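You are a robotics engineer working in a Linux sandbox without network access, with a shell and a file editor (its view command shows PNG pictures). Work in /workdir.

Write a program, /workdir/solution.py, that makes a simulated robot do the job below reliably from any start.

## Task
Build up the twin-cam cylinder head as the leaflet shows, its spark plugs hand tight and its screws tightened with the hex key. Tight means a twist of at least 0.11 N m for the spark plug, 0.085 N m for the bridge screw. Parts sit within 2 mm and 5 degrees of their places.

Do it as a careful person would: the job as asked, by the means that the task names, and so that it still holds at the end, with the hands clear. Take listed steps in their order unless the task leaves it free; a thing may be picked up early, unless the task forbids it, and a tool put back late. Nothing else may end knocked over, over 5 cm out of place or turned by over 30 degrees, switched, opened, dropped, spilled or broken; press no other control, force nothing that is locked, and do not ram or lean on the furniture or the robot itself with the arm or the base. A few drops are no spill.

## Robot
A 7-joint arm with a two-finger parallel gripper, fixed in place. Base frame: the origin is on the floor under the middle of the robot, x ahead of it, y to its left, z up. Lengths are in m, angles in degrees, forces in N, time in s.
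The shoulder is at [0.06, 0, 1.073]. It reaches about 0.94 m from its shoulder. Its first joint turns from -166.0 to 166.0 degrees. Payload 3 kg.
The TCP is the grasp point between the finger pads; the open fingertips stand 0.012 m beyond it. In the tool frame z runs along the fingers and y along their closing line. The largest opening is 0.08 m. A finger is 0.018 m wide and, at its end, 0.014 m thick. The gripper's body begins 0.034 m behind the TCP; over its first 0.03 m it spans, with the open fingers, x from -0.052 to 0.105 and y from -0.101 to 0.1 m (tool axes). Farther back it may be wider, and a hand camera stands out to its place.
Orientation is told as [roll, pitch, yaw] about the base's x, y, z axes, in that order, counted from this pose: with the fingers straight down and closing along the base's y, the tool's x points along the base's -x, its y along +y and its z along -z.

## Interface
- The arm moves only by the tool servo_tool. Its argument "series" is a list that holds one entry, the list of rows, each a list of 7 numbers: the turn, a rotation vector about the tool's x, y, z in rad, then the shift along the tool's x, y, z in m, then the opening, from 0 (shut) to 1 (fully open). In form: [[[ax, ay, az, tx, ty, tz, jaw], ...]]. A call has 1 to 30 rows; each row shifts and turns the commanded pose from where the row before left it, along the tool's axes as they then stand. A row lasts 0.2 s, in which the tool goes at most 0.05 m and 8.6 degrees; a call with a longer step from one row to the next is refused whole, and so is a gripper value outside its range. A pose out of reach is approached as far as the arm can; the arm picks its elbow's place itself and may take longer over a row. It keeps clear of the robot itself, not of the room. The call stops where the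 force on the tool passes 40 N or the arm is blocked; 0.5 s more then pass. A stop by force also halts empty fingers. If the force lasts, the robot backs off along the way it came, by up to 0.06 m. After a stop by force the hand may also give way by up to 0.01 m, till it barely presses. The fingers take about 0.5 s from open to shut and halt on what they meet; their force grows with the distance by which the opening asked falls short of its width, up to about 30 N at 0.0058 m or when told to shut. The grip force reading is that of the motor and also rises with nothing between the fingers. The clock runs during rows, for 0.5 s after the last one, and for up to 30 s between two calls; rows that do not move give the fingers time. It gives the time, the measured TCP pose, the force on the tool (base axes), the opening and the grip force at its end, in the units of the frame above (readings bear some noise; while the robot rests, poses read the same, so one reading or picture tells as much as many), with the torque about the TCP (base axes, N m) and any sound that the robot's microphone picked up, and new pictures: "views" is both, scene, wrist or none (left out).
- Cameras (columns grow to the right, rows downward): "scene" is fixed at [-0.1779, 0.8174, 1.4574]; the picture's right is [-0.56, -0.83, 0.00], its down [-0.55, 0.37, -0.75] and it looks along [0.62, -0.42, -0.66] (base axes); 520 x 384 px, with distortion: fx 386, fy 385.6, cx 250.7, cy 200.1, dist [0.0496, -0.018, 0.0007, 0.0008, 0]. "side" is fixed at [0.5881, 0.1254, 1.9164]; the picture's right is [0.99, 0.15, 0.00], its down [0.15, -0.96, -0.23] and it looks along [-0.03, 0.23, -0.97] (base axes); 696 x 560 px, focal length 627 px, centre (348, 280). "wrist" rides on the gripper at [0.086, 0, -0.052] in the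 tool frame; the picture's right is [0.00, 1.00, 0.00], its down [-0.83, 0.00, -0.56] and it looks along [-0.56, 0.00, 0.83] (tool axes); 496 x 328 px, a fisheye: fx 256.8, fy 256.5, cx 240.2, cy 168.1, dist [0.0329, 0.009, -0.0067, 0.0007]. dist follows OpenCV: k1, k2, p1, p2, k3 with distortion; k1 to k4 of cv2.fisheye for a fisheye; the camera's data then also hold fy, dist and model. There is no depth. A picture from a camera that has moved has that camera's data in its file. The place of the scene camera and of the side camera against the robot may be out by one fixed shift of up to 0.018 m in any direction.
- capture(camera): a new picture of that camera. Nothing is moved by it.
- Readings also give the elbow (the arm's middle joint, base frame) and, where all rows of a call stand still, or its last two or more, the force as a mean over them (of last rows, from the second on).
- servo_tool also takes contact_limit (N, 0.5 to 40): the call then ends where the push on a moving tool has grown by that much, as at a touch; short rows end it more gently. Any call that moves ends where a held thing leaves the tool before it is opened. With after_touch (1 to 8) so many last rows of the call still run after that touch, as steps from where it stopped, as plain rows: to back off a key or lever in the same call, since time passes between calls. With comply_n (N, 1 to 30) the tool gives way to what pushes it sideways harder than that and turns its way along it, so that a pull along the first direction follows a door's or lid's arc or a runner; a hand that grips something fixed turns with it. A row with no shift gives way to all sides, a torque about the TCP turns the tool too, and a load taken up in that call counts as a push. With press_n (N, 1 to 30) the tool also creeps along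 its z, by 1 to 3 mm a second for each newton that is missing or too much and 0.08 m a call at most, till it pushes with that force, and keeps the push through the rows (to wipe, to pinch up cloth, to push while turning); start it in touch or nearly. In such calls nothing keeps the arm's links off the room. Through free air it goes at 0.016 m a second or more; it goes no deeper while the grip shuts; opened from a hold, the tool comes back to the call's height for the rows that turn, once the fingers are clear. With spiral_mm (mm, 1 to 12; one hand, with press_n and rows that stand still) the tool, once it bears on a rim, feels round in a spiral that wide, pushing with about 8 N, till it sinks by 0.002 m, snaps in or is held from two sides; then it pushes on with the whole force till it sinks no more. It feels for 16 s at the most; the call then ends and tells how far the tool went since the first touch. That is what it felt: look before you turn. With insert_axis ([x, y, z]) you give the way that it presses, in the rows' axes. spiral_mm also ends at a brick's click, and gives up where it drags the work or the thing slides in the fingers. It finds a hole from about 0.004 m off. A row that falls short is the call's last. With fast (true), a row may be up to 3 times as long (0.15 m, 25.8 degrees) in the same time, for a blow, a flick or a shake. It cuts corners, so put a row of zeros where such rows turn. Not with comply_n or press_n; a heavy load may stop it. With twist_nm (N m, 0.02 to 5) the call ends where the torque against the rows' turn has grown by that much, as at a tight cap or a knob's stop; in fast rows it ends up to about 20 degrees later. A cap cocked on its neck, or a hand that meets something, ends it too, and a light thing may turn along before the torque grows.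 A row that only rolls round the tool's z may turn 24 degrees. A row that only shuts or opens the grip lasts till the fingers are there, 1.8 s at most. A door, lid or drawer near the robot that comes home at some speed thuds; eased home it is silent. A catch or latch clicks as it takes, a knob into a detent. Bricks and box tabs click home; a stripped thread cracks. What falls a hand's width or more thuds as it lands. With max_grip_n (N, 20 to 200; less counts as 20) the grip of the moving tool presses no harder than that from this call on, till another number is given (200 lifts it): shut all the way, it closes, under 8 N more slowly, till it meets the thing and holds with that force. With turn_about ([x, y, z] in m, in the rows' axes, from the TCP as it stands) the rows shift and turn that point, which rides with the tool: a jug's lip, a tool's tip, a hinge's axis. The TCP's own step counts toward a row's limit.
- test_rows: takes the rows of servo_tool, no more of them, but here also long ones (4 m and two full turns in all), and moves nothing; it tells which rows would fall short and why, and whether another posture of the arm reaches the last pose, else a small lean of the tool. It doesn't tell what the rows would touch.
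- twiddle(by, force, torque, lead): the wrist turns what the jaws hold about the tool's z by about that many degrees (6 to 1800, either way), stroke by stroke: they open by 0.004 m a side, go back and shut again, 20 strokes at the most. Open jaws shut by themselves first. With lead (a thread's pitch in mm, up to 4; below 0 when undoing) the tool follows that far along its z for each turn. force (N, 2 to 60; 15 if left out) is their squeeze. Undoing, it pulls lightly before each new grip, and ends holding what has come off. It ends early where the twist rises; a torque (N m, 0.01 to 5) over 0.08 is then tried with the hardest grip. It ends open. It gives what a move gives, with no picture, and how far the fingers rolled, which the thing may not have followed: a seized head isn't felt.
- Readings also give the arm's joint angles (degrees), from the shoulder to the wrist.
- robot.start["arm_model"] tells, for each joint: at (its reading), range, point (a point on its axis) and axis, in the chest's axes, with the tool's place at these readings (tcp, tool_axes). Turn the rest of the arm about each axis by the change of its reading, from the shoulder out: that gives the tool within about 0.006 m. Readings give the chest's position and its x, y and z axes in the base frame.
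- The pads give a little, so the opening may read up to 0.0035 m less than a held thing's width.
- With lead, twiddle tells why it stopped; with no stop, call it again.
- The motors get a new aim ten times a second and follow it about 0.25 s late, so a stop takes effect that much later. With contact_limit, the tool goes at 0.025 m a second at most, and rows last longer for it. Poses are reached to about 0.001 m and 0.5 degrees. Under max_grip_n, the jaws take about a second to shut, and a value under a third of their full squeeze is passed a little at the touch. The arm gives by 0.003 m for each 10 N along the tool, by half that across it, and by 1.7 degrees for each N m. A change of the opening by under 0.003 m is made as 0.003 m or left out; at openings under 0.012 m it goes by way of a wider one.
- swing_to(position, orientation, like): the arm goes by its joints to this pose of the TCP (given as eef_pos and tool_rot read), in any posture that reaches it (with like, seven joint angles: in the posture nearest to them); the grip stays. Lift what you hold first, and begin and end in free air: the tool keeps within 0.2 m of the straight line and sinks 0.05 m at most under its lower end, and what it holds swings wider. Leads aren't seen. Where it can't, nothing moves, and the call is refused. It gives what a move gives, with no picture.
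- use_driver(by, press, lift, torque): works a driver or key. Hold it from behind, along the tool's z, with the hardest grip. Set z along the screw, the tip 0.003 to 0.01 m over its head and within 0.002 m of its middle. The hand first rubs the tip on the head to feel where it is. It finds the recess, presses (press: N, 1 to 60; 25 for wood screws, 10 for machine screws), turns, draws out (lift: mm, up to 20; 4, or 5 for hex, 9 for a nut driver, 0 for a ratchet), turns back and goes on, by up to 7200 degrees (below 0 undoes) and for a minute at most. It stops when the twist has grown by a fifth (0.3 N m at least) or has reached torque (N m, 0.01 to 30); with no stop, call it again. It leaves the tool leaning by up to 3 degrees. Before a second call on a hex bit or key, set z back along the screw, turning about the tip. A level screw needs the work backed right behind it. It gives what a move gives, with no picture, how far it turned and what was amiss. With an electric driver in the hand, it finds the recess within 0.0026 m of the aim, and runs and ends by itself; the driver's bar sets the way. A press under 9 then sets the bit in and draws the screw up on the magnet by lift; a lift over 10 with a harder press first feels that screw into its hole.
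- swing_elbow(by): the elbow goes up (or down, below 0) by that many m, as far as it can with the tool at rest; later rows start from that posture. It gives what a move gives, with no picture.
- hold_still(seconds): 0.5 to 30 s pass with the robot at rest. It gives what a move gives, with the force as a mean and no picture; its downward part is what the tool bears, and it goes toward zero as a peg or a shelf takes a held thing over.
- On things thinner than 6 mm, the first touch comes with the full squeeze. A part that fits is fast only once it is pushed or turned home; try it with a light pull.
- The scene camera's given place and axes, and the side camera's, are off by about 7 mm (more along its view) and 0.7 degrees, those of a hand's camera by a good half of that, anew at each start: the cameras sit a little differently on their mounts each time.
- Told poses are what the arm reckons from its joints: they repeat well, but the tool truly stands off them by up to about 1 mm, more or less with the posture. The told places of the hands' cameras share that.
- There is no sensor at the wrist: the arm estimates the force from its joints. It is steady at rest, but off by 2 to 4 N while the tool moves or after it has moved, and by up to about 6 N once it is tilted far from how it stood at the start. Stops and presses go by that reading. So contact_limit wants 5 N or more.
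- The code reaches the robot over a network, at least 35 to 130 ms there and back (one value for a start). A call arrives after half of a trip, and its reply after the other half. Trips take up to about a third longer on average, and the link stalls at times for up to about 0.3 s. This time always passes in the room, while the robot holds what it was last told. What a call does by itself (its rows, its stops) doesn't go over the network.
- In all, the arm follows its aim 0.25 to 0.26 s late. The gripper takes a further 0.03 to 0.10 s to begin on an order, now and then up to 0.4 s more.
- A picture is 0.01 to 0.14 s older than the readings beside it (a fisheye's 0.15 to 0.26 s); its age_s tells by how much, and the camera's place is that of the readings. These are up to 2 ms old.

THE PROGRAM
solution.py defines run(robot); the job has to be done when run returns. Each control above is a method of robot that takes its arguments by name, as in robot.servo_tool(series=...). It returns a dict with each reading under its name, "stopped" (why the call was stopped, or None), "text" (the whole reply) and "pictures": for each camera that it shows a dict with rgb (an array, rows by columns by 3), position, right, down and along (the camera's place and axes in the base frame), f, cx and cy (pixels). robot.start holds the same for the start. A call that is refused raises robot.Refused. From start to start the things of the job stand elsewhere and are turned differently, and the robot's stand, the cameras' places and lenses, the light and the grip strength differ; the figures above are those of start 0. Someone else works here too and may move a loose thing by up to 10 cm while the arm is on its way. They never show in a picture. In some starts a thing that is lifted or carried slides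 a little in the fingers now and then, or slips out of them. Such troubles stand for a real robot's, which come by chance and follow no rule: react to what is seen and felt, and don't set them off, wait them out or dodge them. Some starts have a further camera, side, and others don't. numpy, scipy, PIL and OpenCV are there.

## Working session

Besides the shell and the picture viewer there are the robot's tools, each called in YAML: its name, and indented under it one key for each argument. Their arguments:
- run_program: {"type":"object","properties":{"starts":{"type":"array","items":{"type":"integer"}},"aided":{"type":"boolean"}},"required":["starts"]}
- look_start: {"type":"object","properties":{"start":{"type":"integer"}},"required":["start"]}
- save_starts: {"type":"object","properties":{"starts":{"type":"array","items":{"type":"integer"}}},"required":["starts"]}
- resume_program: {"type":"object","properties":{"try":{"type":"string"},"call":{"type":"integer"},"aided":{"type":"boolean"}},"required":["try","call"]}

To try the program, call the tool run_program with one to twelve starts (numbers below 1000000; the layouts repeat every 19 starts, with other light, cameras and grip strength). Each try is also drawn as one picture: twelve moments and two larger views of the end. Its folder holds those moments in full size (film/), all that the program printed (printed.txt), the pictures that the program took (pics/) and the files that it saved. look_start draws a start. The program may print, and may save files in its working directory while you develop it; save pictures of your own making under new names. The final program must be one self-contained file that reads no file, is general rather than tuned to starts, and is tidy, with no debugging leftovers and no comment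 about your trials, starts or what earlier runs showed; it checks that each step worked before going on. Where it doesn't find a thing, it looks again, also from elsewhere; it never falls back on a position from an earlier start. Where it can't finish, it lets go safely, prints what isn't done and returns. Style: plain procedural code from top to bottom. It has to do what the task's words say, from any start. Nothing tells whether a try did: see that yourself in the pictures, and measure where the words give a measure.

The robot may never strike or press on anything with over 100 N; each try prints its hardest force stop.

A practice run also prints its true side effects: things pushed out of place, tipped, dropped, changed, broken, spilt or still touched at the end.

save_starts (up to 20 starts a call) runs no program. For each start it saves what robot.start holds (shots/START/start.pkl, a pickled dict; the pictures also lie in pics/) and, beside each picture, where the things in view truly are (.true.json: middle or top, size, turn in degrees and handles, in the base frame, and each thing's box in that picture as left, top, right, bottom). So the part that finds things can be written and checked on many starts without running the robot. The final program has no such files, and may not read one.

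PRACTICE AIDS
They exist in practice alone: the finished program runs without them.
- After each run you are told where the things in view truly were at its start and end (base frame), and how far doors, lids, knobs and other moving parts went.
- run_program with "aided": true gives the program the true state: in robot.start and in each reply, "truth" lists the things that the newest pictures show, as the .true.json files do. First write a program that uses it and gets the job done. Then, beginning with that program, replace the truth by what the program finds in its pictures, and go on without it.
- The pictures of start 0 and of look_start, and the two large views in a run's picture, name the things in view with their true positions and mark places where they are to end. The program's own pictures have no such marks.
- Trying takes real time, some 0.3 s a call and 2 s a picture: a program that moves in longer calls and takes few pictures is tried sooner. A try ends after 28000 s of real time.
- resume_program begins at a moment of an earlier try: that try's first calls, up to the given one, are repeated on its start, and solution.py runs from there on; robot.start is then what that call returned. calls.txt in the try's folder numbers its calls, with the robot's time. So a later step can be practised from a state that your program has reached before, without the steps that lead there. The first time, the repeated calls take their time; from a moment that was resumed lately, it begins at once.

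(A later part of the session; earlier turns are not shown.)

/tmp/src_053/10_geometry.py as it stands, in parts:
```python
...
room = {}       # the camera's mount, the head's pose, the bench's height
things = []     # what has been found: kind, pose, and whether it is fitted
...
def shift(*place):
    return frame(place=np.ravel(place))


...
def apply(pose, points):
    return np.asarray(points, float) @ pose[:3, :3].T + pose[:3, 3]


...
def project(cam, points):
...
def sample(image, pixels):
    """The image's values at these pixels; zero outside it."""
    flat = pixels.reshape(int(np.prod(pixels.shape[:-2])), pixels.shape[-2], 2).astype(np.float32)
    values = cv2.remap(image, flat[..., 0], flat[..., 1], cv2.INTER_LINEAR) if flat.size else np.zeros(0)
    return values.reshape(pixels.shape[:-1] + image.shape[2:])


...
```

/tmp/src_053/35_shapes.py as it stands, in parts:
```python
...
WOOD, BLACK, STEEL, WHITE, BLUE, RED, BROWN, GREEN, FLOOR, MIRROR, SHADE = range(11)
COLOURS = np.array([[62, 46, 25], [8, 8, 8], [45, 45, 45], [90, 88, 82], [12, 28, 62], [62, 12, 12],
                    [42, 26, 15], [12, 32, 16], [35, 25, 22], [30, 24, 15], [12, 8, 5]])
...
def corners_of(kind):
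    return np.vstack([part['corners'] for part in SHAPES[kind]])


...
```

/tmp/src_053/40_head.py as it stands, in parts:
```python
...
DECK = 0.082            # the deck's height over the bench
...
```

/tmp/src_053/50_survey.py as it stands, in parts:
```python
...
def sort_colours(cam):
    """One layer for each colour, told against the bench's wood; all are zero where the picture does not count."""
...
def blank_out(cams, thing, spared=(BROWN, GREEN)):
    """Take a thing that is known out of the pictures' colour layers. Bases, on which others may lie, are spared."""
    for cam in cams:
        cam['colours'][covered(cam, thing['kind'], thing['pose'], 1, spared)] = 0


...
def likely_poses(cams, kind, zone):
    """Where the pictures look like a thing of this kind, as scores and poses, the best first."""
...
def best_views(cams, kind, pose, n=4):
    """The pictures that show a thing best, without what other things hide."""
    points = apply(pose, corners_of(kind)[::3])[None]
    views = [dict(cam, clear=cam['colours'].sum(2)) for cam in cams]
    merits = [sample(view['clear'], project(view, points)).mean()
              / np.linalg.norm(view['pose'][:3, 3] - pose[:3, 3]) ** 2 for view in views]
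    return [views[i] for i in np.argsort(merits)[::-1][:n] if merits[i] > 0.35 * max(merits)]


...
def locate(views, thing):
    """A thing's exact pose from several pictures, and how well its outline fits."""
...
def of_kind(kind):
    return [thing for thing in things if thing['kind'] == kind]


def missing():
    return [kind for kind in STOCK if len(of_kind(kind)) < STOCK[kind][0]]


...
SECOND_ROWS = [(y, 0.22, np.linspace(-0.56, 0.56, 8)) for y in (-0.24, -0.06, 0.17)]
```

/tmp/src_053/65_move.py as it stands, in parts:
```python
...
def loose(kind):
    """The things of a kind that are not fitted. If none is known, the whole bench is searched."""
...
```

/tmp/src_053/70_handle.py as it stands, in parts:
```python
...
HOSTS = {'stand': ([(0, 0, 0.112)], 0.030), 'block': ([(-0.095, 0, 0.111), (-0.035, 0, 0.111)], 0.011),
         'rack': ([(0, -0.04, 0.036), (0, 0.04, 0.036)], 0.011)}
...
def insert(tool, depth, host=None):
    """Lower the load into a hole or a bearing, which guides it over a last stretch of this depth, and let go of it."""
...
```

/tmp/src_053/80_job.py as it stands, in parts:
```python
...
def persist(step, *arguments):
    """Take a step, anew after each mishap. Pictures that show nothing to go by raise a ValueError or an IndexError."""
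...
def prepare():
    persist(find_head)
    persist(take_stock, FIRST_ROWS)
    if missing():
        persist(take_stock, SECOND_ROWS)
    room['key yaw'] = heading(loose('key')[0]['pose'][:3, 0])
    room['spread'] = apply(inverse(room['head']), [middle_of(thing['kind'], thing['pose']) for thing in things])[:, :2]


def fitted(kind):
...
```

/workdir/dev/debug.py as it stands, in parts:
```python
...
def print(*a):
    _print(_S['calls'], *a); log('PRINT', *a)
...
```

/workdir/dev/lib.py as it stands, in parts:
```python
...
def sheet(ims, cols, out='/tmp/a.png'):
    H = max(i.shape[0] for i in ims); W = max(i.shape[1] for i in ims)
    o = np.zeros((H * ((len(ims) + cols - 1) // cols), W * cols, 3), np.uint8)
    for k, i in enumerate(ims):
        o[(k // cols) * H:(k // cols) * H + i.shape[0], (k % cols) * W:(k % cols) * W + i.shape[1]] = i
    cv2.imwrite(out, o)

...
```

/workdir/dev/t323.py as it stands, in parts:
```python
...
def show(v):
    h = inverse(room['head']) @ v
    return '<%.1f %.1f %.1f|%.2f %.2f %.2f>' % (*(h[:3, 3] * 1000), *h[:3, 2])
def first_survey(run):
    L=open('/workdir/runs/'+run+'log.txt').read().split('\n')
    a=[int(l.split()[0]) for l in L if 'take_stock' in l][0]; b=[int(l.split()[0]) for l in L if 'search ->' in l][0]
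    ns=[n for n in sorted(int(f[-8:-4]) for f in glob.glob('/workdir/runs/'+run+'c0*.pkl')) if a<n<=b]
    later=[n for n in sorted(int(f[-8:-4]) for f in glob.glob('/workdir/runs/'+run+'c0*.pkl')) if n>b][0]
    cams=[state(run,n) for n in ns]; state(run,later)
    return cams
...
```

View /tmp/a.png

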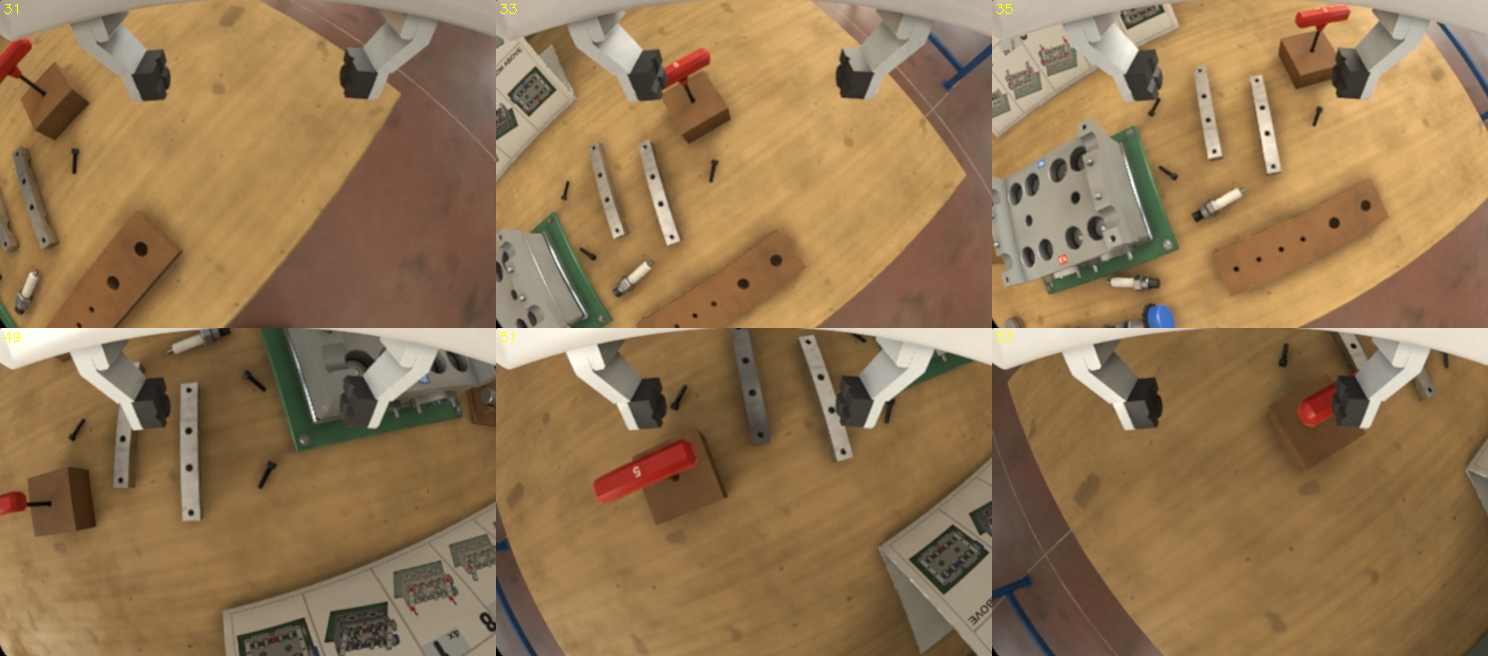

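```bash
cd /workdir; W=170 dev/lg 053_start250 0 400 | tail -70; cat runs/053_start250/calls.txt | tail -8; ls runs/053_start250/ | head -80; grep -n "HOSTS" -A4 src/70_handle.py | head -30; cat dev/debug.py | head -80
```

```text
 53 113 refit -> 0.9279 screw<126.3 -234.7 -81.7|-0.96 0.22 0.19> [cam27 cam25 cam29 cam23] 
 53 113 refit -> 0.8996 screw<126.7 -234.5 -79.4|-0.97 0.21 0.10> [cam27 cam25 cam29 cam23] 
 53 113 FOUND screw<126.7 -234.5 -79.4|-0.97 0.21 0.10> 
 53 113 refit -> 0.9746 screw<356.0 -13.9 -78.5|0.73 0.67 0.12> [cam51 cam31 cam33 cam49] 
 53 113 refit -> 0.9451 screw<356.3 -14.1 -79.1|0.72 0.68 0.10> [cam51 cam31 cam33 cam49] 
 53 113 FOUND screw<356.3 -14.1 -79.1|0.72 0.68 0.10> 
 53 113 refit -> 0.8637 stand<398.1 82.2 -81.3|0 0 1> [cam51 cam53 cam49 cam31] 
 53 113 FOUND stand<398.1 82.2 -81.3|0 0 1> 
 53 113 search -> None missing ['key']
 53 113 take_stock [[-0.24 0.22 ..] [-0.06 0.22 ..] [0.17 0.22 ..]]
 105 263 refit -> 0.2229 key<-15.7 -196.6 29.9|0.01 -0.01 1> [cam64 cam62] 
 105 263 refit -> 0.1737 key<-13.1 -196.5 30.7|0.12 0.01 0.99> [cam64 cam62] 
 105 263 refit -> 0.2249 key<-15.4 -196.4 29.9|0.01 -0.01 1> [cam64 cam62] 
 105 263 refit -> 0.06726 key<-22.7 -124.4 29.8|-0.04 -0.02 1> [cam80 cam82] 
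 105 263 refit -> 0.07438 key<-25.6 -124.6 35.2|0.02 -0.03 1> [cam80 cam82] 
 105 263 refit -> 0.1092 key<-28.3 -123.7 35.3|0.01 -0.02 1> [cam80 cam82] 
 105 263 refit -> 0.1382 key<-52.5 -123.3 24.6|-0.27 0.02 0.96> [cam80 cam82 cam78] 
 105 263 refit -> 0.1075 key<-39.6 -120.9 36.1|-0.09 0.04 0.99> [cam80 cam82 cam78] 
 105 263 refit -> 0.1374 key<-52.2 -123.4 24.3|-0.28 0.01 0.96> [cam80 cam82 cam78] 
 105 263 refit -> 0.2229 key<-15.7 -196.6 29.9|0.01 -0.01 1> [cam64 cam62] 
 105 263 refit -> 0.1737 key<-13.1 -196.5 30.7|0.12 0.01 0.99> [cam64 cam62] 
 105 263 refit -> 0.2249 key<-15.4 -196.4 29.9|0.01 -0.01 1> [cam64 cam62] 
 105 263 refit -> 0.06726 key<-22.7 -124.4 29.8|-0.04 -0.02 1> [cam80 cam82] 
 105 263 refit -> 0.07438 key<-25.6 -124.6 35.2|0.02 -0.03 1> [cam80 cam82] 
 105 263 refit -> 0.1092 key<-28.3 -123.7 35.3|0.01 -0.02 1> [cam80 cam82] 
 105 263 refit -> 0.1382 key<-52.5 -123.3 24.6|-0.27 0.02 0.96> [cam80 cam82 cam78] 
 105 263 refit -> 0.1075 key<-39.6 -120.9 36.1|-0.09 0.04 0.99> [cam80 cam82 cam78] 
 105 263 refit -> 0.1374 key<-52.2 -123.4 24.3|-0.28 0.01 0.96> [cam80 cam82 cam78] 
 105 263 refit -> 0.4037 key<397.3 81.8 27.3|-0.19 -0.17 -0.97> [cam103 cam101] 
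 105 263 search -> None missing ['key']
 105 263 take_stock [[-0.17 0.27 ..] [-0.02 0.35 [0.42 0.25 -0.25 -0.42]] [0.12 0.27 ..]]
 143 358 refit -> 0.08333 key<-48.1 -176.0 28.0|0.18 0.25 0.95> [cam117 cam115 cam113] 
 143 358 refit -> 0.3185 key<-65.1 -176.5 35.3|-0.03 0.06 1> [cam117 cam115 cam113] 
 143 358 refit -> 0.2701 key<-65.8 -176.5 35.4|-0.02 0.07 1> [cam117 cam115 cam113] 
 143 358 refit -> 0.08333 key<-48.1 -176.0 28.0|0.18 0.25 0.95> [cam117 cam115 cam113] 
 143 358 refit -> 0.3185 key<-65.1 -176.5 35.3|-0.03 0.06 1> [cam117 cam115 cam113] 
 143 358 refit -> 0.2701 key<-65.8 -176.5 35.4|-0.02 0.07 1> [cam117 cam115 cam113] 
 143 358 search -> None missing ['key']
 143 358 take_stock [[-0.24 0.22 ..] [-0.06 0.22 ..] [0.17 0.22 ..]]
 196 491 refit -> 0.1667 key<-12.9 -195.6 30.2|0.04 0 1> [cam155 cam153] 
 196 491 refit -> 0.2102 key<-14.8 -206.6 30.8|0.01 -0.10 1> [cam155 cam153] 
 196 491 refit -> 0.2878 key<-16.3 -206.6 30.7|0.03 -0.11 0.99> [cam155 cam153] 
 196 491 refit -> 0.1312 key<-22.8 -124.0 29.6|-0.05 0 1> [cam171 cam173] 
 196 491 refit -> 0.1368 key<-30.6 -121.9 25.2|-0.08 0 1> [cam171 cam173] 
 196 491 refit -> 0.1787 key<-33.1 -122.0 25.0|-0.09 0.01 1> [cam171 cam173] 
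 196 491 refit -> 0.1095 key<-157.0 -196.2 31.6|0.12 0 0.99> [cam151 cam153 cam171] 
 196 491 refit -> 0.1025 key<-166.6 -195.4 29.8|0.01 0 1> [cam151 cam153 cam171] 
 196 491 refit -> 0.1494 key<-156.5 -197.0 31.7|0.12 -0.02 0.99> [cam151 cam153 cam171] 
 196 491 refit -> 0.1667 key<-12.9 -195.6 30.2|0.04 0 1> [cam155 cam153] 
 196 491 refit -> 0.2102 key<-14.8 -206.6 30.8|0.01 -0.10 1> [cam155 cam153] 
 196 491 refit -> 0.2878 key<-16.3 -206.6 30.7|0.03 -0.11 0.99> [cam155 cam153] 
 196 491 refit -> 0.1312 key<-22.8 -124.0 29.6|-0.05 0 1> [cam171 cam173] 
 196 491 refit -> 0.1368 key<-30.6 -121.9 25.2|-0.08 0 1> [cam171 cam173] 
 196 491 refit -> 0.1787 key<-33.1 -122.0 25.0|-0.09 0.01 1> [cam171 cam173] 
 196 491 refit -> 0.1095 key<-157.0 -196.2 31.6|0.12 0 0.99> [cam151 cam153 cam171] 
 196 491 refit -> 0.1025 key<-166.6 -195.4 29.8|0.01 0 1> [cam151 cam153 cam171] 
 196 491 refit -> 0.1494 key<-156.5 -197.0 31.7|0.12 -0.02 0.99> [cam151 cam153 cam171] 
 196 491 refit -> 0.4928 key<398.5 81.4 27.7|-0.12 -0.17 -0.98> [cam194 cam192 cam177] 
 196 491 search -> None missing ['key']
 196 491 PRINT Stopped: no key is to be found
 196 491 wind_up
 197 510 PRINT Not done: plug, 2 not fitted and 0 not known to be tight
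 197 510 PRINT Not done: large tappet, 4 not fitted and 0 not known to be tight
 197 510 PRINT Not done: small tappet, 4 not fitted and 0 not known to be tight
 197 510 PRINT Not done: inlet cam, 1 not fitted and 0 not known to be tight
 197 510 PRINT Not done: exhaust cam, 1 not fitted and 0 not known to be tight
 197 510 PRINT Not done: bridge, 2 not fitted and 0 not known to be tight
 197 510 PRINT Not done: screw, 4 not fitted and 0 not known to be tight
 197 510 PRINT Not done: the key is not known to be back in its stand
 197 510 PRINT end t=510 cpu=131
190 480.8 s servo_tool
191 483.1 s servo_tool
192 484.1 s servo_tool
193 486.4 s servo_tool
194 487.4 s servo_tool
195 489.6 s servo_tool
196 490.6 s servo_tool
197 510.4 s servo_tool
all.txt
c0002.pkl
c0004.pkl
c0006.pkl
c0008.pkl
c0010.pkl
c0012.pkl
c0015.pkl
c0017.pkl
c0019.pkl
c0021.pkl
c0023.pkl
c0025.pkl
c0027.pkl
c0029.pkl
c0031.pkl
c0033.pkl
c0035.pkl
c0037.pkl
c0039.pkl
c0041.pkl
c0043.pkl
c0045.pkl
c0047.pkl
c0049.pkl
c0051.pkl
c0053.pkl
c0056.pkl
c0058.pkl
c0060.pkl
c0062.pkl
c0064.pkl
c0066.pkl
c0068.pkl
c0070.pkl
c0073.pkl
c0075.pkl
c0078.pkl
c0080.pkl
c0082.pkl
c0084.pkl
c0086.pkl
c0088.pkl
c0091.pkl
c0093.pkl
c0095.pkl
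c0097.pkl
c0099.pkl
c0101.pkl
c0103.pkl
c0105.pkl
c0108.pkl
c0111.pkl
c0113.pkl
c0115.pkl
c0117.pkl
c0119.pkl
c0121.pkl
c0123.pkl
c0125.pkl
c0127.pkl
c0129.pkl
c0131.pkl
c0133.pkl
c0135.pkl
c0137.pkl
c0139.pkl
c0141.pkl
c0143.pkl
c0146.pkl
c0149.pkl
c0151.pkl
c0153.pkl
c0155.pkl
c0157.pkl
c0159.pkl
c0161.pkl
c0164.pkl
c0166.pkl
c0169.pkl
6:HOSTS = {'stand': ([(0, 0, 0.112)], 0.030), 'block': ([(-0.095, 0, 0.111), (-0.035, 0, 0.111)], 0.011),
7-         'rack': ([(0, -0.04, 0.036), (0, 0.04, 0.036)], 0.011)}
8-EMPTY = 0.001       # fingers that shut further than this hold nothing
9-
10-
--
197:    insert(tool, HOSTS[host['kind']][1], host)
198-    if locate(pictures_of(middle_of(kind, thing['pose']), 0.22, 3), thing) < 0.45:
199-        find_again(thing)
200-        raise Trouble('the %s has not stayed in the %s' % (kind, host['kind']))
201-
--
246:                         for host in hosts(kind) for spot in HOSTS[host['kind']][0] for way in turns])
247-        poses += list(held[headroom(relief(0, thing), held, surface_of(kind)) > (-0.004 if kind in CAMS else -0.04)])
248-    if rests:
249-        value, terrain, points = worth(thing), relief(0.012, thing), apply(rests[0], surface_of(kind)) * [1, 1, 0]
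250-        for _ in range(2 if kind in TAPPETS else 4):
# ---- dev only
import pickle, base64, zlib, time, traceback
np.set_printoptions(suppress=True, linewidth=200)
_S = dict(calls=0, t=0, depth=0, truth=[], cp=0)
_log = open('log.txt', 'a')
_all = open('all.txt', 'a')
_print = print
def log(*a):
    _print('%4d %5.0f' % (_S['calls'], _S['t']), '  ' * _S['depth'], *a, file=_log, flush=True)
def print(*a):
    _print(_S['calls'], *a); log('PRINT', *a)
def save(name, obj):
    pickle.dump(obj, open(name + '.pkl', 'wb'))
def mm(v):
    return np.round(np.array(v) * 1000, 1)
def unpack(s):
    return pickle.loads(zlib.decompress(base64.b64decode(s)))
def bare():
    memo = {id(t): {k: v for k, v in t.items() if k != 'mapped'} for t in things}
    a = {k: v for k, v in arm.items() if k != 'robot'}
    if a.get('load'): a['load'] = memo.get(id(a['load']))
    return a, dict(room), list(memo.values())
def checkpoint():
    save('cp_%d' % _S['calls'], bare() + (_S['calls'],)); log('CHECKPOINT')
def restore(robot, cp):
    arm.update(cp[0], robot=robot); room.update(cp[1]); things[:] = cp[2]; _S['calls'] = cp[3]
    take_readings(robot.start); arm.setdefault('blocked', [])
def tail(r):
    return ' | '.join(l for l in r['text'].split('\n') if not l.startswith(('chest', 'elbow', 'joint angles', 'tool_rot', 'eef', 'wrist_f', 't:', 'truth', 'torque', 'mean force', 'gripper', 'joints allow', 'opening', 'hardest press', 'stops so far'))).replace('the force on the tool', 'force')[:200]
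_call = call
def call(name, **k):
    _S['calls'] += 1
    try: r = _call(name, **k)
    except Trouble as e:
        log('REFUSED', name, e); raise
    _S['t'] = r.get('t', _S['t'])
    if 'truth' in r and r.get('pictures'): _S['truth'] = r['truth']
    _print(_S['calls'], name, '%.1f' % _S['t'], show(arm['pose']), 'rot', np.round(r.get('tool_rot', 0), 1), 'F', arm['force'], 'T', r.get('torque'), 'open %.1f' % (arm['opening'] * 1000), 'g', r.get('gripper_force'), 'J', arm['joints'].round().astype(int), {a: b for a, b in k.items() if a != 'series'}, len(k['series'][0]) if 'series' in k else '', tail(r), file=_all, flush=True)
    if r.get('stopped') or name != 'servo_tool' or 'press_n' in k: log('*', name, show(arm['pose']), 'F', arm['force'], tail(r))
    return r
def show(v):
    if isinstance(v, np.ndarray) and v.shape == (4, 4) and 'head' in room:
        h = inverse(room['head']) @ v
        return '<%.1f %.1f %.1f|%.2f %.2f %.2f>' % (*(h[:3, 3] * 1000), *h[:3, 2])
    if isinstance(v, dict) and 'kind' in v: return v['kind'] + show(v['pose'])
    if isinstance(v, dict) and 'use' in v: return 'grip(use %d w %.0f)' % (v['use'], v['width'] * 1000)
    if isinstance(v, dict) and 'rgb' in v: return 'cam%s' % v.get('n')
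    if isinstance(v, dict): return '{' + ' '.join('%s=%s' % (k, show(x)) for k, x in v.items()) + '}'
    if isinstance(v, (list, tuple)): return '[' + ' '.join(show(x) for x in v[:4]) + ']'
    if isinstance(v, (float, np.floating)): return '%.4g' % v
    if isinstance(v, np.ndarray): return str(v.round(3)) if v.size < 4 else '..'
    return str(v)
_look = look
def look(*a):
    cam = _look(*a); cam['n'] = _S['calls']
    save('c%04d' % _S['calls'], (dict(cam, rgb=None, clear=None), bare(), _S['truth']))
    return cam
_NAME = {'plug': 'spark plug', 'inlet cam': 'inlet camshaft', 'exhaust cam': 'exhaust camshaft', 'bridge': 'bearing bridge', 'screw': 'bridge screw'}
def versus(kind, pose):
    c = [t for t in _S['truth'] if t['name'] == _NAME.get(kind, kind) or kind == 'key' == t['name'][-3:]]
    if not c: return ''
    m = middle_of(kind, pose); t = min(c, key=lambda t: np.linalg.norm(m - t['centre']))
    return 'TRUE-me %s tilt %s me %.1f' % (mm(room['head'][:3, :3].T @ (t['centre'] - m)), t.get('tilt'), angle(pose[:3, 2], Z))
def traced(name, after=None):
    f = globals()[name]
    def g(*a, **k):
        if not after: log(name, *map(show, a))
        _S['depth'] += 1
        try: r = f(*a, **k)
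        finally: _S['depth'] -= 1
        if after or r is not None: log(name, '->', show(r), after(*a) if after else '')
        return r
    globals()[name] = g
for _n in ('install fetch approach insert set_down stow put_aside find_again look_round take_stock drag rake press_home tighten_plug tighten_screw hold_key return_key recover wind_up').split():
    traced(_n)
traced('refit', lambda v, t, *a: show(t) + ' ' + show(v) + ' ' + versus(t['kind'], t['pose']))
traced('gauge', lambda c: show(c) + ' ' + versus(arm['load']['kind'], arm['pose'] @ arm['held']) + ' held-nominal ' + str(mm((arm['held'] - inverse(arm['grip']['pose']))[:3, 3])))
traced('lower', lambda g, *a: show(arm['pose']) + ' off ' + str(mm((arm['pose'] - g)[:3, 3])) + ' F ' + str(arm['force']))
traced('grasp', lambda t, n: show(arm['grip']) + ' n%d open %.1f' % (n, arm['opening'] * 1000))
for _n in ('best_pick', 'plan_drag', 'plan_stroke', 'sits', 'second_look', 'find_head', 'measure_head', 'match_deck'): traced(_n, lambda *a: '')
```

```bash
cd /workdir; export OMP_NUM_THREADS=1 OPENBLAS_NUM_THREADS=1; cat dev/lib.py | head -60; grep -n "COLOURS" src/*.py | head -3; cat > dev/t328.py <<'E'
import sys; sys.path.insert(0,'/workdir/dev')
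sys.argv=sys.argv[:1]
from t323 import *
cams=first_survey('053_start250/')
print(room['wood'])
for cam in cams: sort_colours(cam)
pal=np.zeros((len(COLOURS),3)); 
for c,v in {RED:(255,0,0),BLUE:(0,0,255),GREEN:(0,160,0),SHADE:(70,50,0),BLACK:(20,20,20),STEEL:(180,180,180),FLOOR:(200,0,200),BROWN:(140,70,20),WOOD:(230,200,100)}.items(): pal[c]=v
ims=[]
sel=[c for c in cams if c['n'] in (33,51,53)]
for cam in sel:
    ims.append(np.ascontiguousarray((cam['colours']@pal).astype(np.uint8)[::-1,::-1,::-1]))
st=of_kind('stand')[0]
things[:]=[t for t in things if t['kind'] in('head','leaflet')]
for t in things: blank_out(cams,t)
for cam in sel:
    ims.append(np.ascontiguousarray((cam['colours']@pal).astype(np.uint8)[::-1,::-1,::-1]))
sheet(ims,3)
zone=dict(pose=room['head'] @ shift(0, -0.02, -DECK), half=(0.66, 0.32))
for s,p in likely_poses(cams,'key',zone): print('%.2f'%s,show(p))
E
python3 dev/t328.py
```

```text
import glob, pickle, sys
import numpy as np
np.set_printoptions(suppress=True, linewidth=170)
for _f in sorted(glob.glob('/workdir/src/[0-9]*.py')):
    exec(compile(open(_f).read(), _f, 'exec'))

def load_old(f):
    c = pickle.load(open(f, 'rb')); cam = camera(c)
    cam.update(told=cam['pose'], opening=0.08, reading=frame(c['R'], c['tcp']))
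    return cam

def draw(cam, items, scale=3, crop=None):
    im = cv2.resize(np.clip(cam['rgb'], 0, 255).astype(np.uint8)[:, :, ::-1], None, fx=scale, fy=scale, interpolation=cv2.INTER_CUBIC)
    allp = []
    for pts, col in items:
        px = project(cam, pts); allp.append(px)
        for p in px:
            cv2.circle(im, tuple(np.round((p + 0.5) * scale - 0.5).astype(int)), 0 if scale < 3 else 1, col, -1)
    if crop:
        m = np.vstack(allp); c = ((m.min(0) + m.max(0)) / 2 * scale).astype(int)
        im = np.pad(im, ((crop[1], crop[1]), (crop[0], crop[0]), (0, 0)))
        c = np.clip(c, 0, [496 * scale, 328 * scale]).astype(int)
        im = im[c[1] + crop[1] // 2:c[1] + crop[1] // 2 + crop[1], c[0] + crop[0] // 2:c[0] + crop[0] // 2 + crop[0]]
    return np.ascontiguousarray(im[::-1, ::-1])

def sheet(ims, cols, out='/tmp/a.png'):
    H = max(i.shape[0] for i in ims); W = max(i.shape[1] for i in ims)
    o = np.zeros((H * ((len(ims) + cols - 1) // cols), W * cols, 3), np.uint8)
    for k, i in enumerate(ims):
        o[(k // cols) * H:(k // cols) * H + i.shape[0], (k % cols) * W:(k % cols) * W + i.shape[1]] = i
    cv2.imwrite(out, o)

def label(im, s):
    cv2.putText(im, s, (3, 13), cv2.FONT_HERSHEY_SIMPLEX, 0.45, (0, 255, 255), 1); return im

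def load(f):
    c = pickle.load(open(f, 'rb')); c['rgb'] = c['rgb'].astype(np.float32)
    return mount_camera(c)

def overlay(cam, shape, pose, scale=3, crop=None, col=(0, 255, 0)):
    m = outline_of(shape, apply(inverse(pose), cam['pose'][:3, 3]))
    return draw(cam, [(apply(pose, m[:, :3]), col)], scale, crop)

def fit_dims(cams, build, dims, pose, axes_free=(1,1,1,1,1,1), n=4, reach=(4,3,2,2)):
    """optimise pose + dims; build(dims)->shape"""
    dims = np.array(dims, float)
    for rc in reach:
        shape = build(dims); seen = []
        for cam in cams:
            eye = apply(inverse(pose), cam['pose'][:3, 3])
            m = outline_of(shape, eye)
            px, ac, _, f = find_edges(cam, m, pose, rc)
            E = np.vstack([p['edges'] for p in shape])
            # derivative of mark position wrt dims through nearest point on the perturbed outline
            D = []
            for k in range(len(dims)):
                d2 = dims.copy(); d2[k] += 0.3
                m2 = outline_of(build(d2), eye)
                dist = np.linalg.norm(m[:, None, :3] - m2[None, :, :3], axis=2) + 0.01 * (1 - np.abs(m[:, 3:6] @ m2[:, 3:6].T))
                j = dist.argmin(1); v = m2[j, :3] - m[:, :3]; v -= m[:, 3:6] * (v * m[:, 3:6]).sum(1, keepdims=True)
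src/35_shapes.py:7:COLOURS = np.array([[62, 46, 25], [8, 8, 8], [45, 45, 45], [90, 88, 82], [12, 28, 62], [62, 12, 12],
src/35_shapes.py:162:    return np.hstack([edges[:, :6], unit(COLOURS[colour[2]] - COLOURS[colour[1]])])[keep]
src/50_survey.py:58:    cam['colours'] = np.eye(len(COLOURS), dtype=np.float32)[label] * cam['clear'][..., None]
(np.float32(0.25205582), np.float32(-0.48227072))
0.73 <399.0 83.0 30.0|0.00 0.00 1.00>
0.60 <375.0 86.0 30.0|0.00 0.00 1.00>
0.60 <-129.0 -46.0 30.0|0.00 0.00 1.00>
0.60 <132.0 -43.0 30.0|0.00 0.00 1.00>
0.57 <-570.0 284.0 -73.8|-0.64 0.76 0.05>
0.57 <-144.0 224.0 -73.8|0.00 1.00 0.05>
0.57 <567.0 284.0 -73.8|0.64 0.76 0.05>
0.56 <-660.0 236.0 -73.8|0.00 1.00 0.05>
```

View /tmp/a.png

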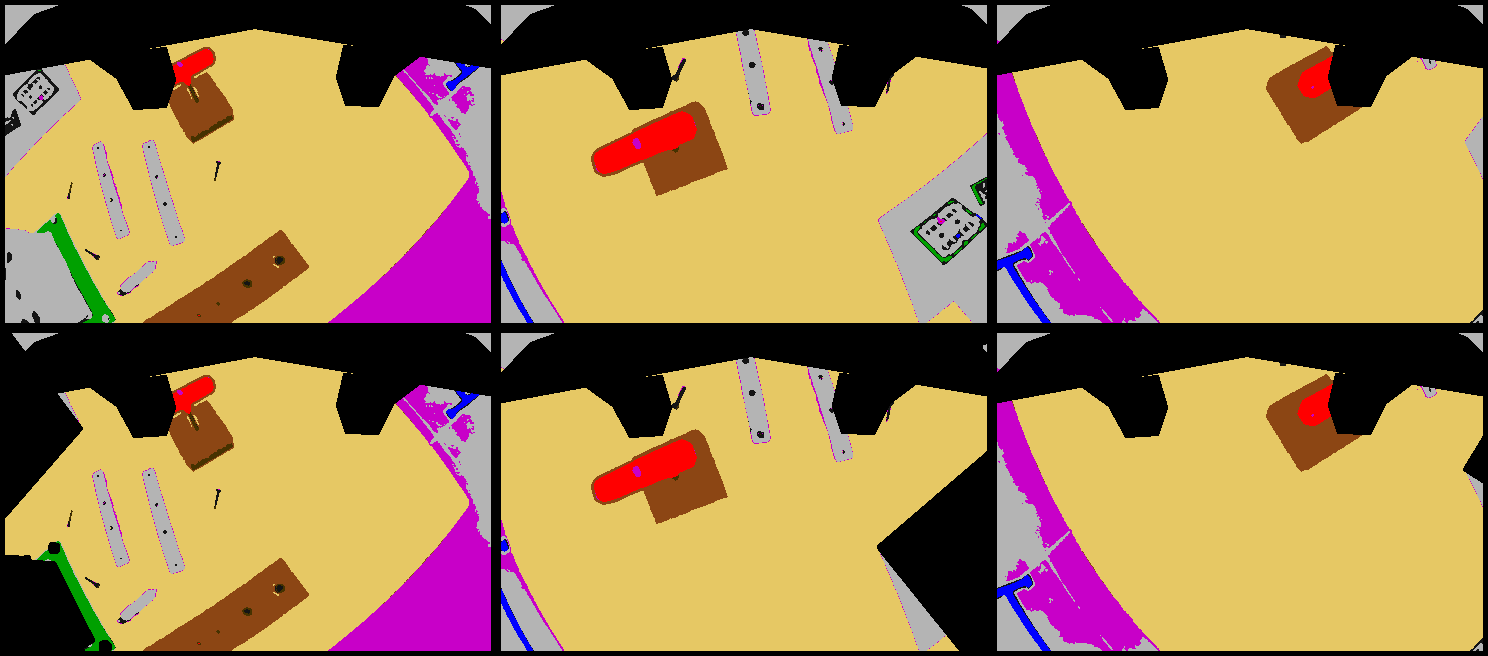

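```bash
cd /workdir; grep -n "key\|leaflet" runs/053_start250/log.txt | head -20
```

```text
7:  53   113      refit -> 0.681 leaflet<28.0 231.9 -82.0|0.00 -0.00 1.00> [cam47 cam45 cam43] 
8:  53   113      FOUND leaflet<28.0 231.9 -82.0|0.00 -0.00 1.00> 
84:  53   113    search -> None missing ['key']
87: 105   263      refit -> 0.2229 key<-15.7 -196.6 29.9|0.01 -0.01 1.00> [cam64 cam62] 
88: 105   263      refit -> 0.1737 key<-13.1 -196.5 30.7|0.12 0.01 0.99> [cam64 cam62] 
89: 105   263      refit -> 0.2249 key<-15.4 -196.4 29.9|0.01 -0.01 1.00> [cam64 cam62] 
90: 105   263      refit -> 0.06726 key<-22.7 -124.4 29.8|-0.04 -0.02 1.00> [cam80 cam82] 
91: 105   263      refit -> 0.07438 key<-25.6 -124.6 35.2|0.02 -0.03 1.00> [cam80 cam82] 
92: 105   263      refit -> 0.1092 key<-28.3 -123.7 35.3|0.01 -0.02 1.00> [cam80 cam82] 
93: 105   263      refit -> 0.1382 key<-52.5 -123.3 24.6|-0.27 0.02 0.96> [cam80 cam82 cam78] 
94: 105   263      refit -> 0.1075 key<-39.6 -120.9 36.1|-0.09 0.04 0.99> [cam80 cam82 cam78] 
95: 105   263      refit -> 0.1374 key<-52.2 -123.4 24.3|-0.28 0.01 0.96> [cam80 cam82 cam78] 
96: 105   263      refit -> 0.2229 key<-15.7 -196.6 29.9|0.01 -0.01 1.00> [cam64 cam62] 
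97: 105   263      refit -> 0.1737 key<-13.1 -196.5 30.7|0.12 0.01 0.99> [cam64 cam62] 
98: 105   263      refit -> 0.2249 key<-15.4 -196.4 29.9|0.01 -0.01 1.00> [cam64 cam62] 
99: 105   263      refit -> 0.06726 key<-22.7 -124.4 29.8|-0.04 -0.02 1.00> [cam80 cam82] 
100: 105   263      refit -> 0.07438 key<-25.6 -124.6 35.2|0.02 -0.03 1.00> [cam80 cam82] 
101: 105   263      refit -> 0.1092 key<-28.3 -123.7 35.3|0.01 -0.02 1.00> [cam80 cam82] 
102: 105   263      refit -> 0.1382 key<-52.5 -123.3 24.6|-0.27 0.02 0.96> [cam80 cam82 cam78] 
103: 105   263      refit -> 0.1075 key<-39.6 -120.9 36.1|-0.09 0.04 0.99> [cam80 cam82 cam78] 
```

```bash
cd /workdir; export OMP_NUM_THREADS=1 OPENBLAS_NUM_THREADS=1; cat > dev/t329.py <<'E'
import sys; sys.path.insert(0,'/workdir/dev')
runs=sys.argv[1:]; sys.argv=sys.argv[:1]
from t323 import *
for run in runs:
    cams=first_survey(run+'/')
    for cam in cams: sort_colours(cam)
    things[:]=[t for t in things if t['kind'] in('head','leaflet')]
    for t in things: blank_out(cams,t)
    zone=dict(pose=room['head'] @ shift(0, -0.02, -DECK), half=(0.66, 0.32))
    s,pose=likely_poses(cams,'key',zone)[0]
    points = apply(pose, corners_of('key')[::3])[None]
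    views = [dict(cam, clear=cam['colours'].sum(2)) for cam in cams]
    vis=np.array([sample(view['clear'], project(view, points)).mean() for view in views])
    merits = vis/np.array([np.linalg.norm(view['pose'][:3, 3] - pose[:3, 3]) ** 2 for view in views])
    o=np.argsort(-merits)[:4]
    t=dict(kind='key',pose=pose,fitted=False); sh=locate([views[i] for i in o[:2]],t)
    t2=dict(kind='key',pose=pose,fitted=False); v=best_views(cams,'key',pose); sh2=locate(v,t2)
    print(run,'%.2f'%s,[(cams[i]['n'],round(float(vis[i]),2),round(float(merits[i]/merits.max()),2)) for i in o],'two: %.2f'%sh,show(t['pose']),len(v),'%.2f'%sh2)
E
python3 dev/t329.py 053_start250 053_start247 053_start248 053_start249 053_start251 053_start252 & python3 dev/t329.py 053_start254 053_start255 053_start256 053_start257 053_start258 053_start259; wait; grep -n "best_views" src/*.py
```

```text
053_start254 0.71 [(53, 1.0, 1.0), (55, 1.0, 0.85), (34, 1.0, 0.52), (32, 0.65, 0.24)] two: 0.66 <409.1 62.5 30.3|-0.01 -0.01 1.00> 3 0.68
053_start255 0.69 [(52, 1.0, 1.0), (50, 1.0, 0.48), (37, 1.0, 0.31), (35, 0.83, 0.29)] two: 0.70 <342.4 61.8 31.7|0.01 0.00 1.00> 2 0.70
053_start256 0.75 [(51, 1.0, 1.0), (35, 1.0, 0.48), (33, 1.0, 0.45), (49, 0.8, 0.31)] two: 0.60 <394.5 74.4 32.3|0.03 0.01 1.00> 3 0.67
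053_start257 0.70 [(51, 0.86, 1.0), (35, 1.0, 0.65), (33, 1.0, 0.62), (49, 0.82, 0.42)] two: 0.66 <362.0 12.8 31.5|0.01 -0.02 1.00> 4 0.71
053_start258 0.72 [(53, 0.88, 1.0), (51, 0.88, 0.95), (35, 1.0, 0.57), (33, 1.0, 0.56)] two: 0.72 <387.1 47.7 29.1|-0.05 0.08 1.00> 4 0.69
053_start259 0.79 [(53, 0.93, 1.0), (51, 0.95, 0.8), (33, 1.0, 0.48), (35, 1.0, 0.45)] two: 0.69 <411.3 50.0 30.8|0.01 -0.02 1.00> 4 0.70
053_start250 0.73 [(51, 1.0, 1.0), (33, 0.85, 0.31), (49, 0.77, 0.29), (53, 0.3, 0.27)] two: 0.60 <398.5 82.2 30.9|0.00 -0.00 1.00> 1 0.61
053_start247 0.74 [(51, 1.0, 1.0), (33, 1.0, 0.44), (35, 1.0, 0.41), (49, 0.82, 0.37)] two: 0.73 <354.1 37.9 30.5|-0.01 0.00 1.00> 4 0.72
053_start248 0.75 [(51, 1.0, 1.0), (33, 1.0, 0.42), (35, 1.0, 0.39), (49, 0.85, 0.36)] two: 0.59 <352.6 41.3 31.6|-0.01 0.01 1.00> 4 0.59
053_start249 0.78 [(54, 1.0, 1.0), (33, 1.0, 0.48), (35, 1.0, 0.47), (52, 0.38, 0.28)] two: 0.61 <375.3 5.2 30.7|0.05 0.00 1.00> 3 0.54
053_start251 0.75 [(35, 1.0, 1.0), (29, 1.0, 1.0), (33, 0.98, 0.84), (51, 0.45, 0.68)] two: 0.66 <348.3 0.7 30.1|0.00 -0.01 1.00> 4 0.64
053_start252 0.63 [(52, 0.66, 1.0), (35, 1.0, 0.88), (54, 0.49, 0.65), (50, 0.88, 0.63)] two: 0.73 <373.2 22.9 30.4|0.01 -0.01 1.00> 4 0.69
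src/50_survey.py:134:def best_views(cams, kind, pose, n=4):
src/50_survey.py:298:    views = [] if key['pose'] is None else best_views(cams, 'key', key['pose'])
src/50_survey.py:319:                    thing, views = dict(kind=kind, pose=pose, fitted=False), best_views(cams, kind, pose)
```

```bash
cd /workdir; export OMP_NUM_THREADS=1 OPENBLAS_NUM_THREADS=1; cat dev/ed.py; sed -n 80,140p dev/debug.py; cat dev/mk.py
python3 - <<'E'
import re
p='src/50_survey.py'; s=open(p).read()
a='''def best_views(cams, kind, pose, n=4):
    """The pictures that show a thing best, without what other things hide."""'''
b='''def best_views(cams, kind, pose):
    """Up to four pictures that show a thing best, without what other things hide. A second one is needed most."""'''
assert a in s; s=s.replace(a,b)
a='''    return [views[i] for i in np.argsort(merits)[::-1][:n] if merits[i] > 0.35 * max(merits)]
'''
b='''    return [views[i] for i, share in zip(np.argsort(merits)[::-1], (0, 0.18, 0.35, 0.35))
            if merits[i] > share * max(merits)]
'''
assert a in s; s=s.replace(a,b)
open(p,'w').write(s)
p='src/80_job.py'; s=open(p).read()
a='''        persist(take_stock, SECOND_ROWS)
    room['key yaw']'''
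b='''        persist(take_stock, SECOND_ROWS)
    if 'key' in missing():      # look from close by where it belongs
        things.append(dict(kind='key', pose=loose('stand')[0]['pose'] @ shift(HOSTS['stand'][0][0]), fitted=False))
        persist(find_again, things[-1])
    room['key yaw']'''
assert a in s; s=s.replace(a,b)
open(p,'w').write(s)
E
awk 'length>120' src/*; ls runs/053_start250/cp*
```

```text
def sub(f,a,b,n=1):
    import glob
    f=glob.glob('/workdir/src/'+f+'*')[0]
    s=open(f).read(); assert s.count(a)>=1,(f,a)
    assert n==0 or s.count(a)==1,('many',f,a)
    open(f,'w').write(s.replace(a,b))
def cut(f,a,b,new=''):
    """replace from a up to (not including) b; b None = end"""
    import glob
    f=glob.glob('/workdir/src/'+f+'*')[0]
    s=open(f).read(); i=s.index(a); j=len(s) if b is None else s.index(b,i+1)
    open(f,'w').write(s[:i]+new+s[j:])
for _n in ('best_pick', 'plan_drag', 'plan_stroke', 'sits', 'second_look', 'find_head', 'measure_head', 'match_deck'): traced(_n, lambda *a: '')
traced('gauge_roll', lambda t, s, c: versus(t['kind'], t['pose']))
traced('roll_back')
traced('search', lambda *a: 'missing ' + str(missing()))
_forget = forget
def forget(t):
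    log('forget', show(t)); _forget(t)
_add_thing = add_thing
def add_thing(cams, t):
    log('FOUND', show(t), versus(t['kind'], t['pose'])); _add_thing(cams, t)
_persist = persist
def persist(*a):
    if not arm['load'] or a[0].__name__ == 'g': checkpoint()
    return _persist(*a)
_run = run
CP = None
def run(robot):
    global start_up, prepare
    try:
        if CP:
            start_up = lambda robot: restore(robot, CP)
            if 'spread' in CP[1]: prepare = lambda: None
        _run(robot)
    except Exception:
        log(traceback.format_exc()); print(traceback.format_exc()[-400:])
    print('end t=%.0f cpu=%.0f' % (_S['t'], time.process_time()))
import sys, glob, pickle, base64, zlib, re
src = ''.join(open(f).read() for f in sorted(glob.glob('/workdir/src/[0-9]*.py')))
if len(sys.argv) > 1:
    src += '\n' + open('/workdir/dev/debug.py').read()
    for f in sys.argv[1:]:
        e = open(f).read()
        e = re.sub(r'LOAD\((.*?)\)', lambda m: 'unpack(%r)' % base64.b64encode(zlib.compress(open(m.group(1).strip('\'"'), 'rb').read())).decode(), e)
        src += '\n' + e
compile(src, 'solution.py', 'exec')
open('/workdir/solution.py', 'w').write(src.rstrip('\n') + '\n')
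print(src.count('\n'), 'lines')
runs/053_start250/cp_0.pkl
runs/053_start250/cp_17.pkl
runs/053_start250/cp_196.pkl
runs/053_start250/cp_53.pkl
```

```bash
cd /workdir; cat > dev/r.py <<'E'
CP = LOAD('/workdir/runs/053_start250/cp_53.pkl')
check_camshafts = build = report = lambda: None
find_head = lambda: None
take_stock = lambda rows: None
E
python3 dev/mk.py dev/r.py; export OMP_NUM_THREADS=1 OPENBLAS_NUM_THREADS=1; (cd dev; timeout 500 python3 fake.py 3 > /tmp/fake3.txt 2>&1 &)
```

```text
2579 lines
```

resume_program:
  try: "053_start250"
  call: 53

```text
start 250: the program ran to its end; ended at 132 s after 7 calls; force stops 0; side effects: none; picture: runs/054_start250/film.png
truly, at the start (base frame, m): large tappet middle [0.527, 0.426, 0.752], turned -138.0 degrees; large tappet middle [0.495, 0.291, 0.752], turned 83.0 degrees; large tappet middle [0.531, 0.23, 0.752], turned 154.0 degrees; large tappet middle [0.539, 0.355, 0.752], turned -178.0 degrees; small tappet middle [0.469, 0.192, 0.752], turned 174.0 degrees; small tappet middle [0.689, 0.407, 0.752], turned -86.0 degrees; small tappet middle [0.42, 0.192, 0.752], turned -82.0 degrees; small tappet middle [0.54, 0.495, 0.752], turned 117.0 degrees; inlet camshaft middle [0.49, 0.039, 0.759], turned 88.0 degrees; exhaust camshaft middle [0.761, 0.251, 0.776], turned -103.0 degrees; bearing bridge middle [0.676, -0.292, 0.749], turned -105.0 degrees; bearing bridge middle [0.726, -0.226, 0.749], turned 78.0 degrees; spark plug middle [0.545, -0.041, 0.75], turned -19.0 degrees; spark plug middle [0.599, -0.193, 0.75], turned 7.0 degrees; bridge screw middle [0.429, -0.112, 0.744], turned -172.0 degrees; bridge screw middle [0.667, -0.143, 0.744], turned 104.0 degrees
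truly, at the end (base frame, m): large tappet middle [0.527, 0.426, 0.752], turned -138.0 degrees; large tappet middle [0.495, 0.291, 0.752], turned 83.0 degrees; large tappet middle [0.531, 0.23, 0.752], turned 154.0 degrees; large tappet middle [0.539, 0.355, 0.752], turned -178.0 degrees; small tappet middle [0.469, 0.192, 0.752], turned 174.0 degrees; small tappet middle [0.689, 0.407, 0.752], turned -86.0 degrees; small tappet middle [0.42, 0.192, 0.752], turned -82.0 degrees; small tappet middle [0.54, 0.495, 0.752], turned 117.0 degrees; inlet camshaft middle [0.49, 0.039, 0.759], turned 88.0 degrees; exhaust camshaft middle [0.761, 0.251, 0.776], turned -103.0 degrees; bearing bridge middle [0.676, -0.292, 0.749], turned -105.0 degrees; bearing bridge middle [0.726, -0.226, 0.749], turned 78.0 degrees; spark plug middle [0.545, -0.041, 0.75], turned -19.0 degrees; spark plug middle [0.599, -0.193, 0.75], turned 7.0 degrees; bridge screw middle [0.429, -0.112, 0.744], turned -172.0 degrees; bridge screw middle [0.667, -0.143, 0.744], turned 104.0 degrees
60 end t=132 cpu=5
```

```bash
cd /workdir; cat runs/054_start250/log.txt; sleep 45; cat /tmp/fake3.txt
```

```text
  53     0  CHECKPOINT
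  53     0  CHECKPOINT
  53     0  CHECKPOINT
  53     0  CHECKPOINT
  53     0  find_again key<398.1 82.1 30.7|-0.00 -0.00 1.00>
  53     0    look_round [ 0.743 -0.398  0.806] key<398.1 82.1 30.7|-0.00 -0.00 1.00>
  59   126      forget key<398.1 82.1 30.7|-0.00 -0.00 1.00>
  59   126        refit -> 0.7863 key<398.3 82.2 30.3|-0.00 -0.00 1.00> [cam55 cam57 cam59] 
  59   126        refit -> 0.7909 key<398.3 82.2 30.3|-0.00 -0.00 1.00> [cam55 cam57 cam59] 
  59   126        refit -> 0.7888 key<398.3 82.2 30.3|-0.00 -0.00 1.00> [cam55 cam57 cam59] 
  59   126        FOUND key<398.3 82.2 30.3|-0.00 -0.00 1.00> 
  59   126      search -> None missing []
  59   126  CHECKPOINT
  59   126  return_key
  59   126  CHECKPOINT
  59   126  wind_up
  60   132  PRINT end t=132 cpu=5
3 118 s: plu (7s) DRAG3 plug [  40. -115.] [ 57. -19.] 21 plu~ down [-403.  -50.] plu lar lar lar lar sma sma sma sma inl stow inl exh bri bri scr scr~ down [-380. -124.] scr scr~ down [-380. -124.] scr scr~ down [-382. -123.] scr key stow
```

```bash
cd /workdir; python3 dev/mk.py; rm -rf /tmp/src_055; cp -r src /tmp/src_055; cp solution.py /tmp/solution_055.py; grep -c "dev only" solution.py; python3 -m pyflakes solution.py 2>&1 | head; df -h /workdir | tail -1
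```

```text
2468 lines
0
python3.13: No module named pyflakes
/dev/vda        252G  4.0G   78G   5% /
```

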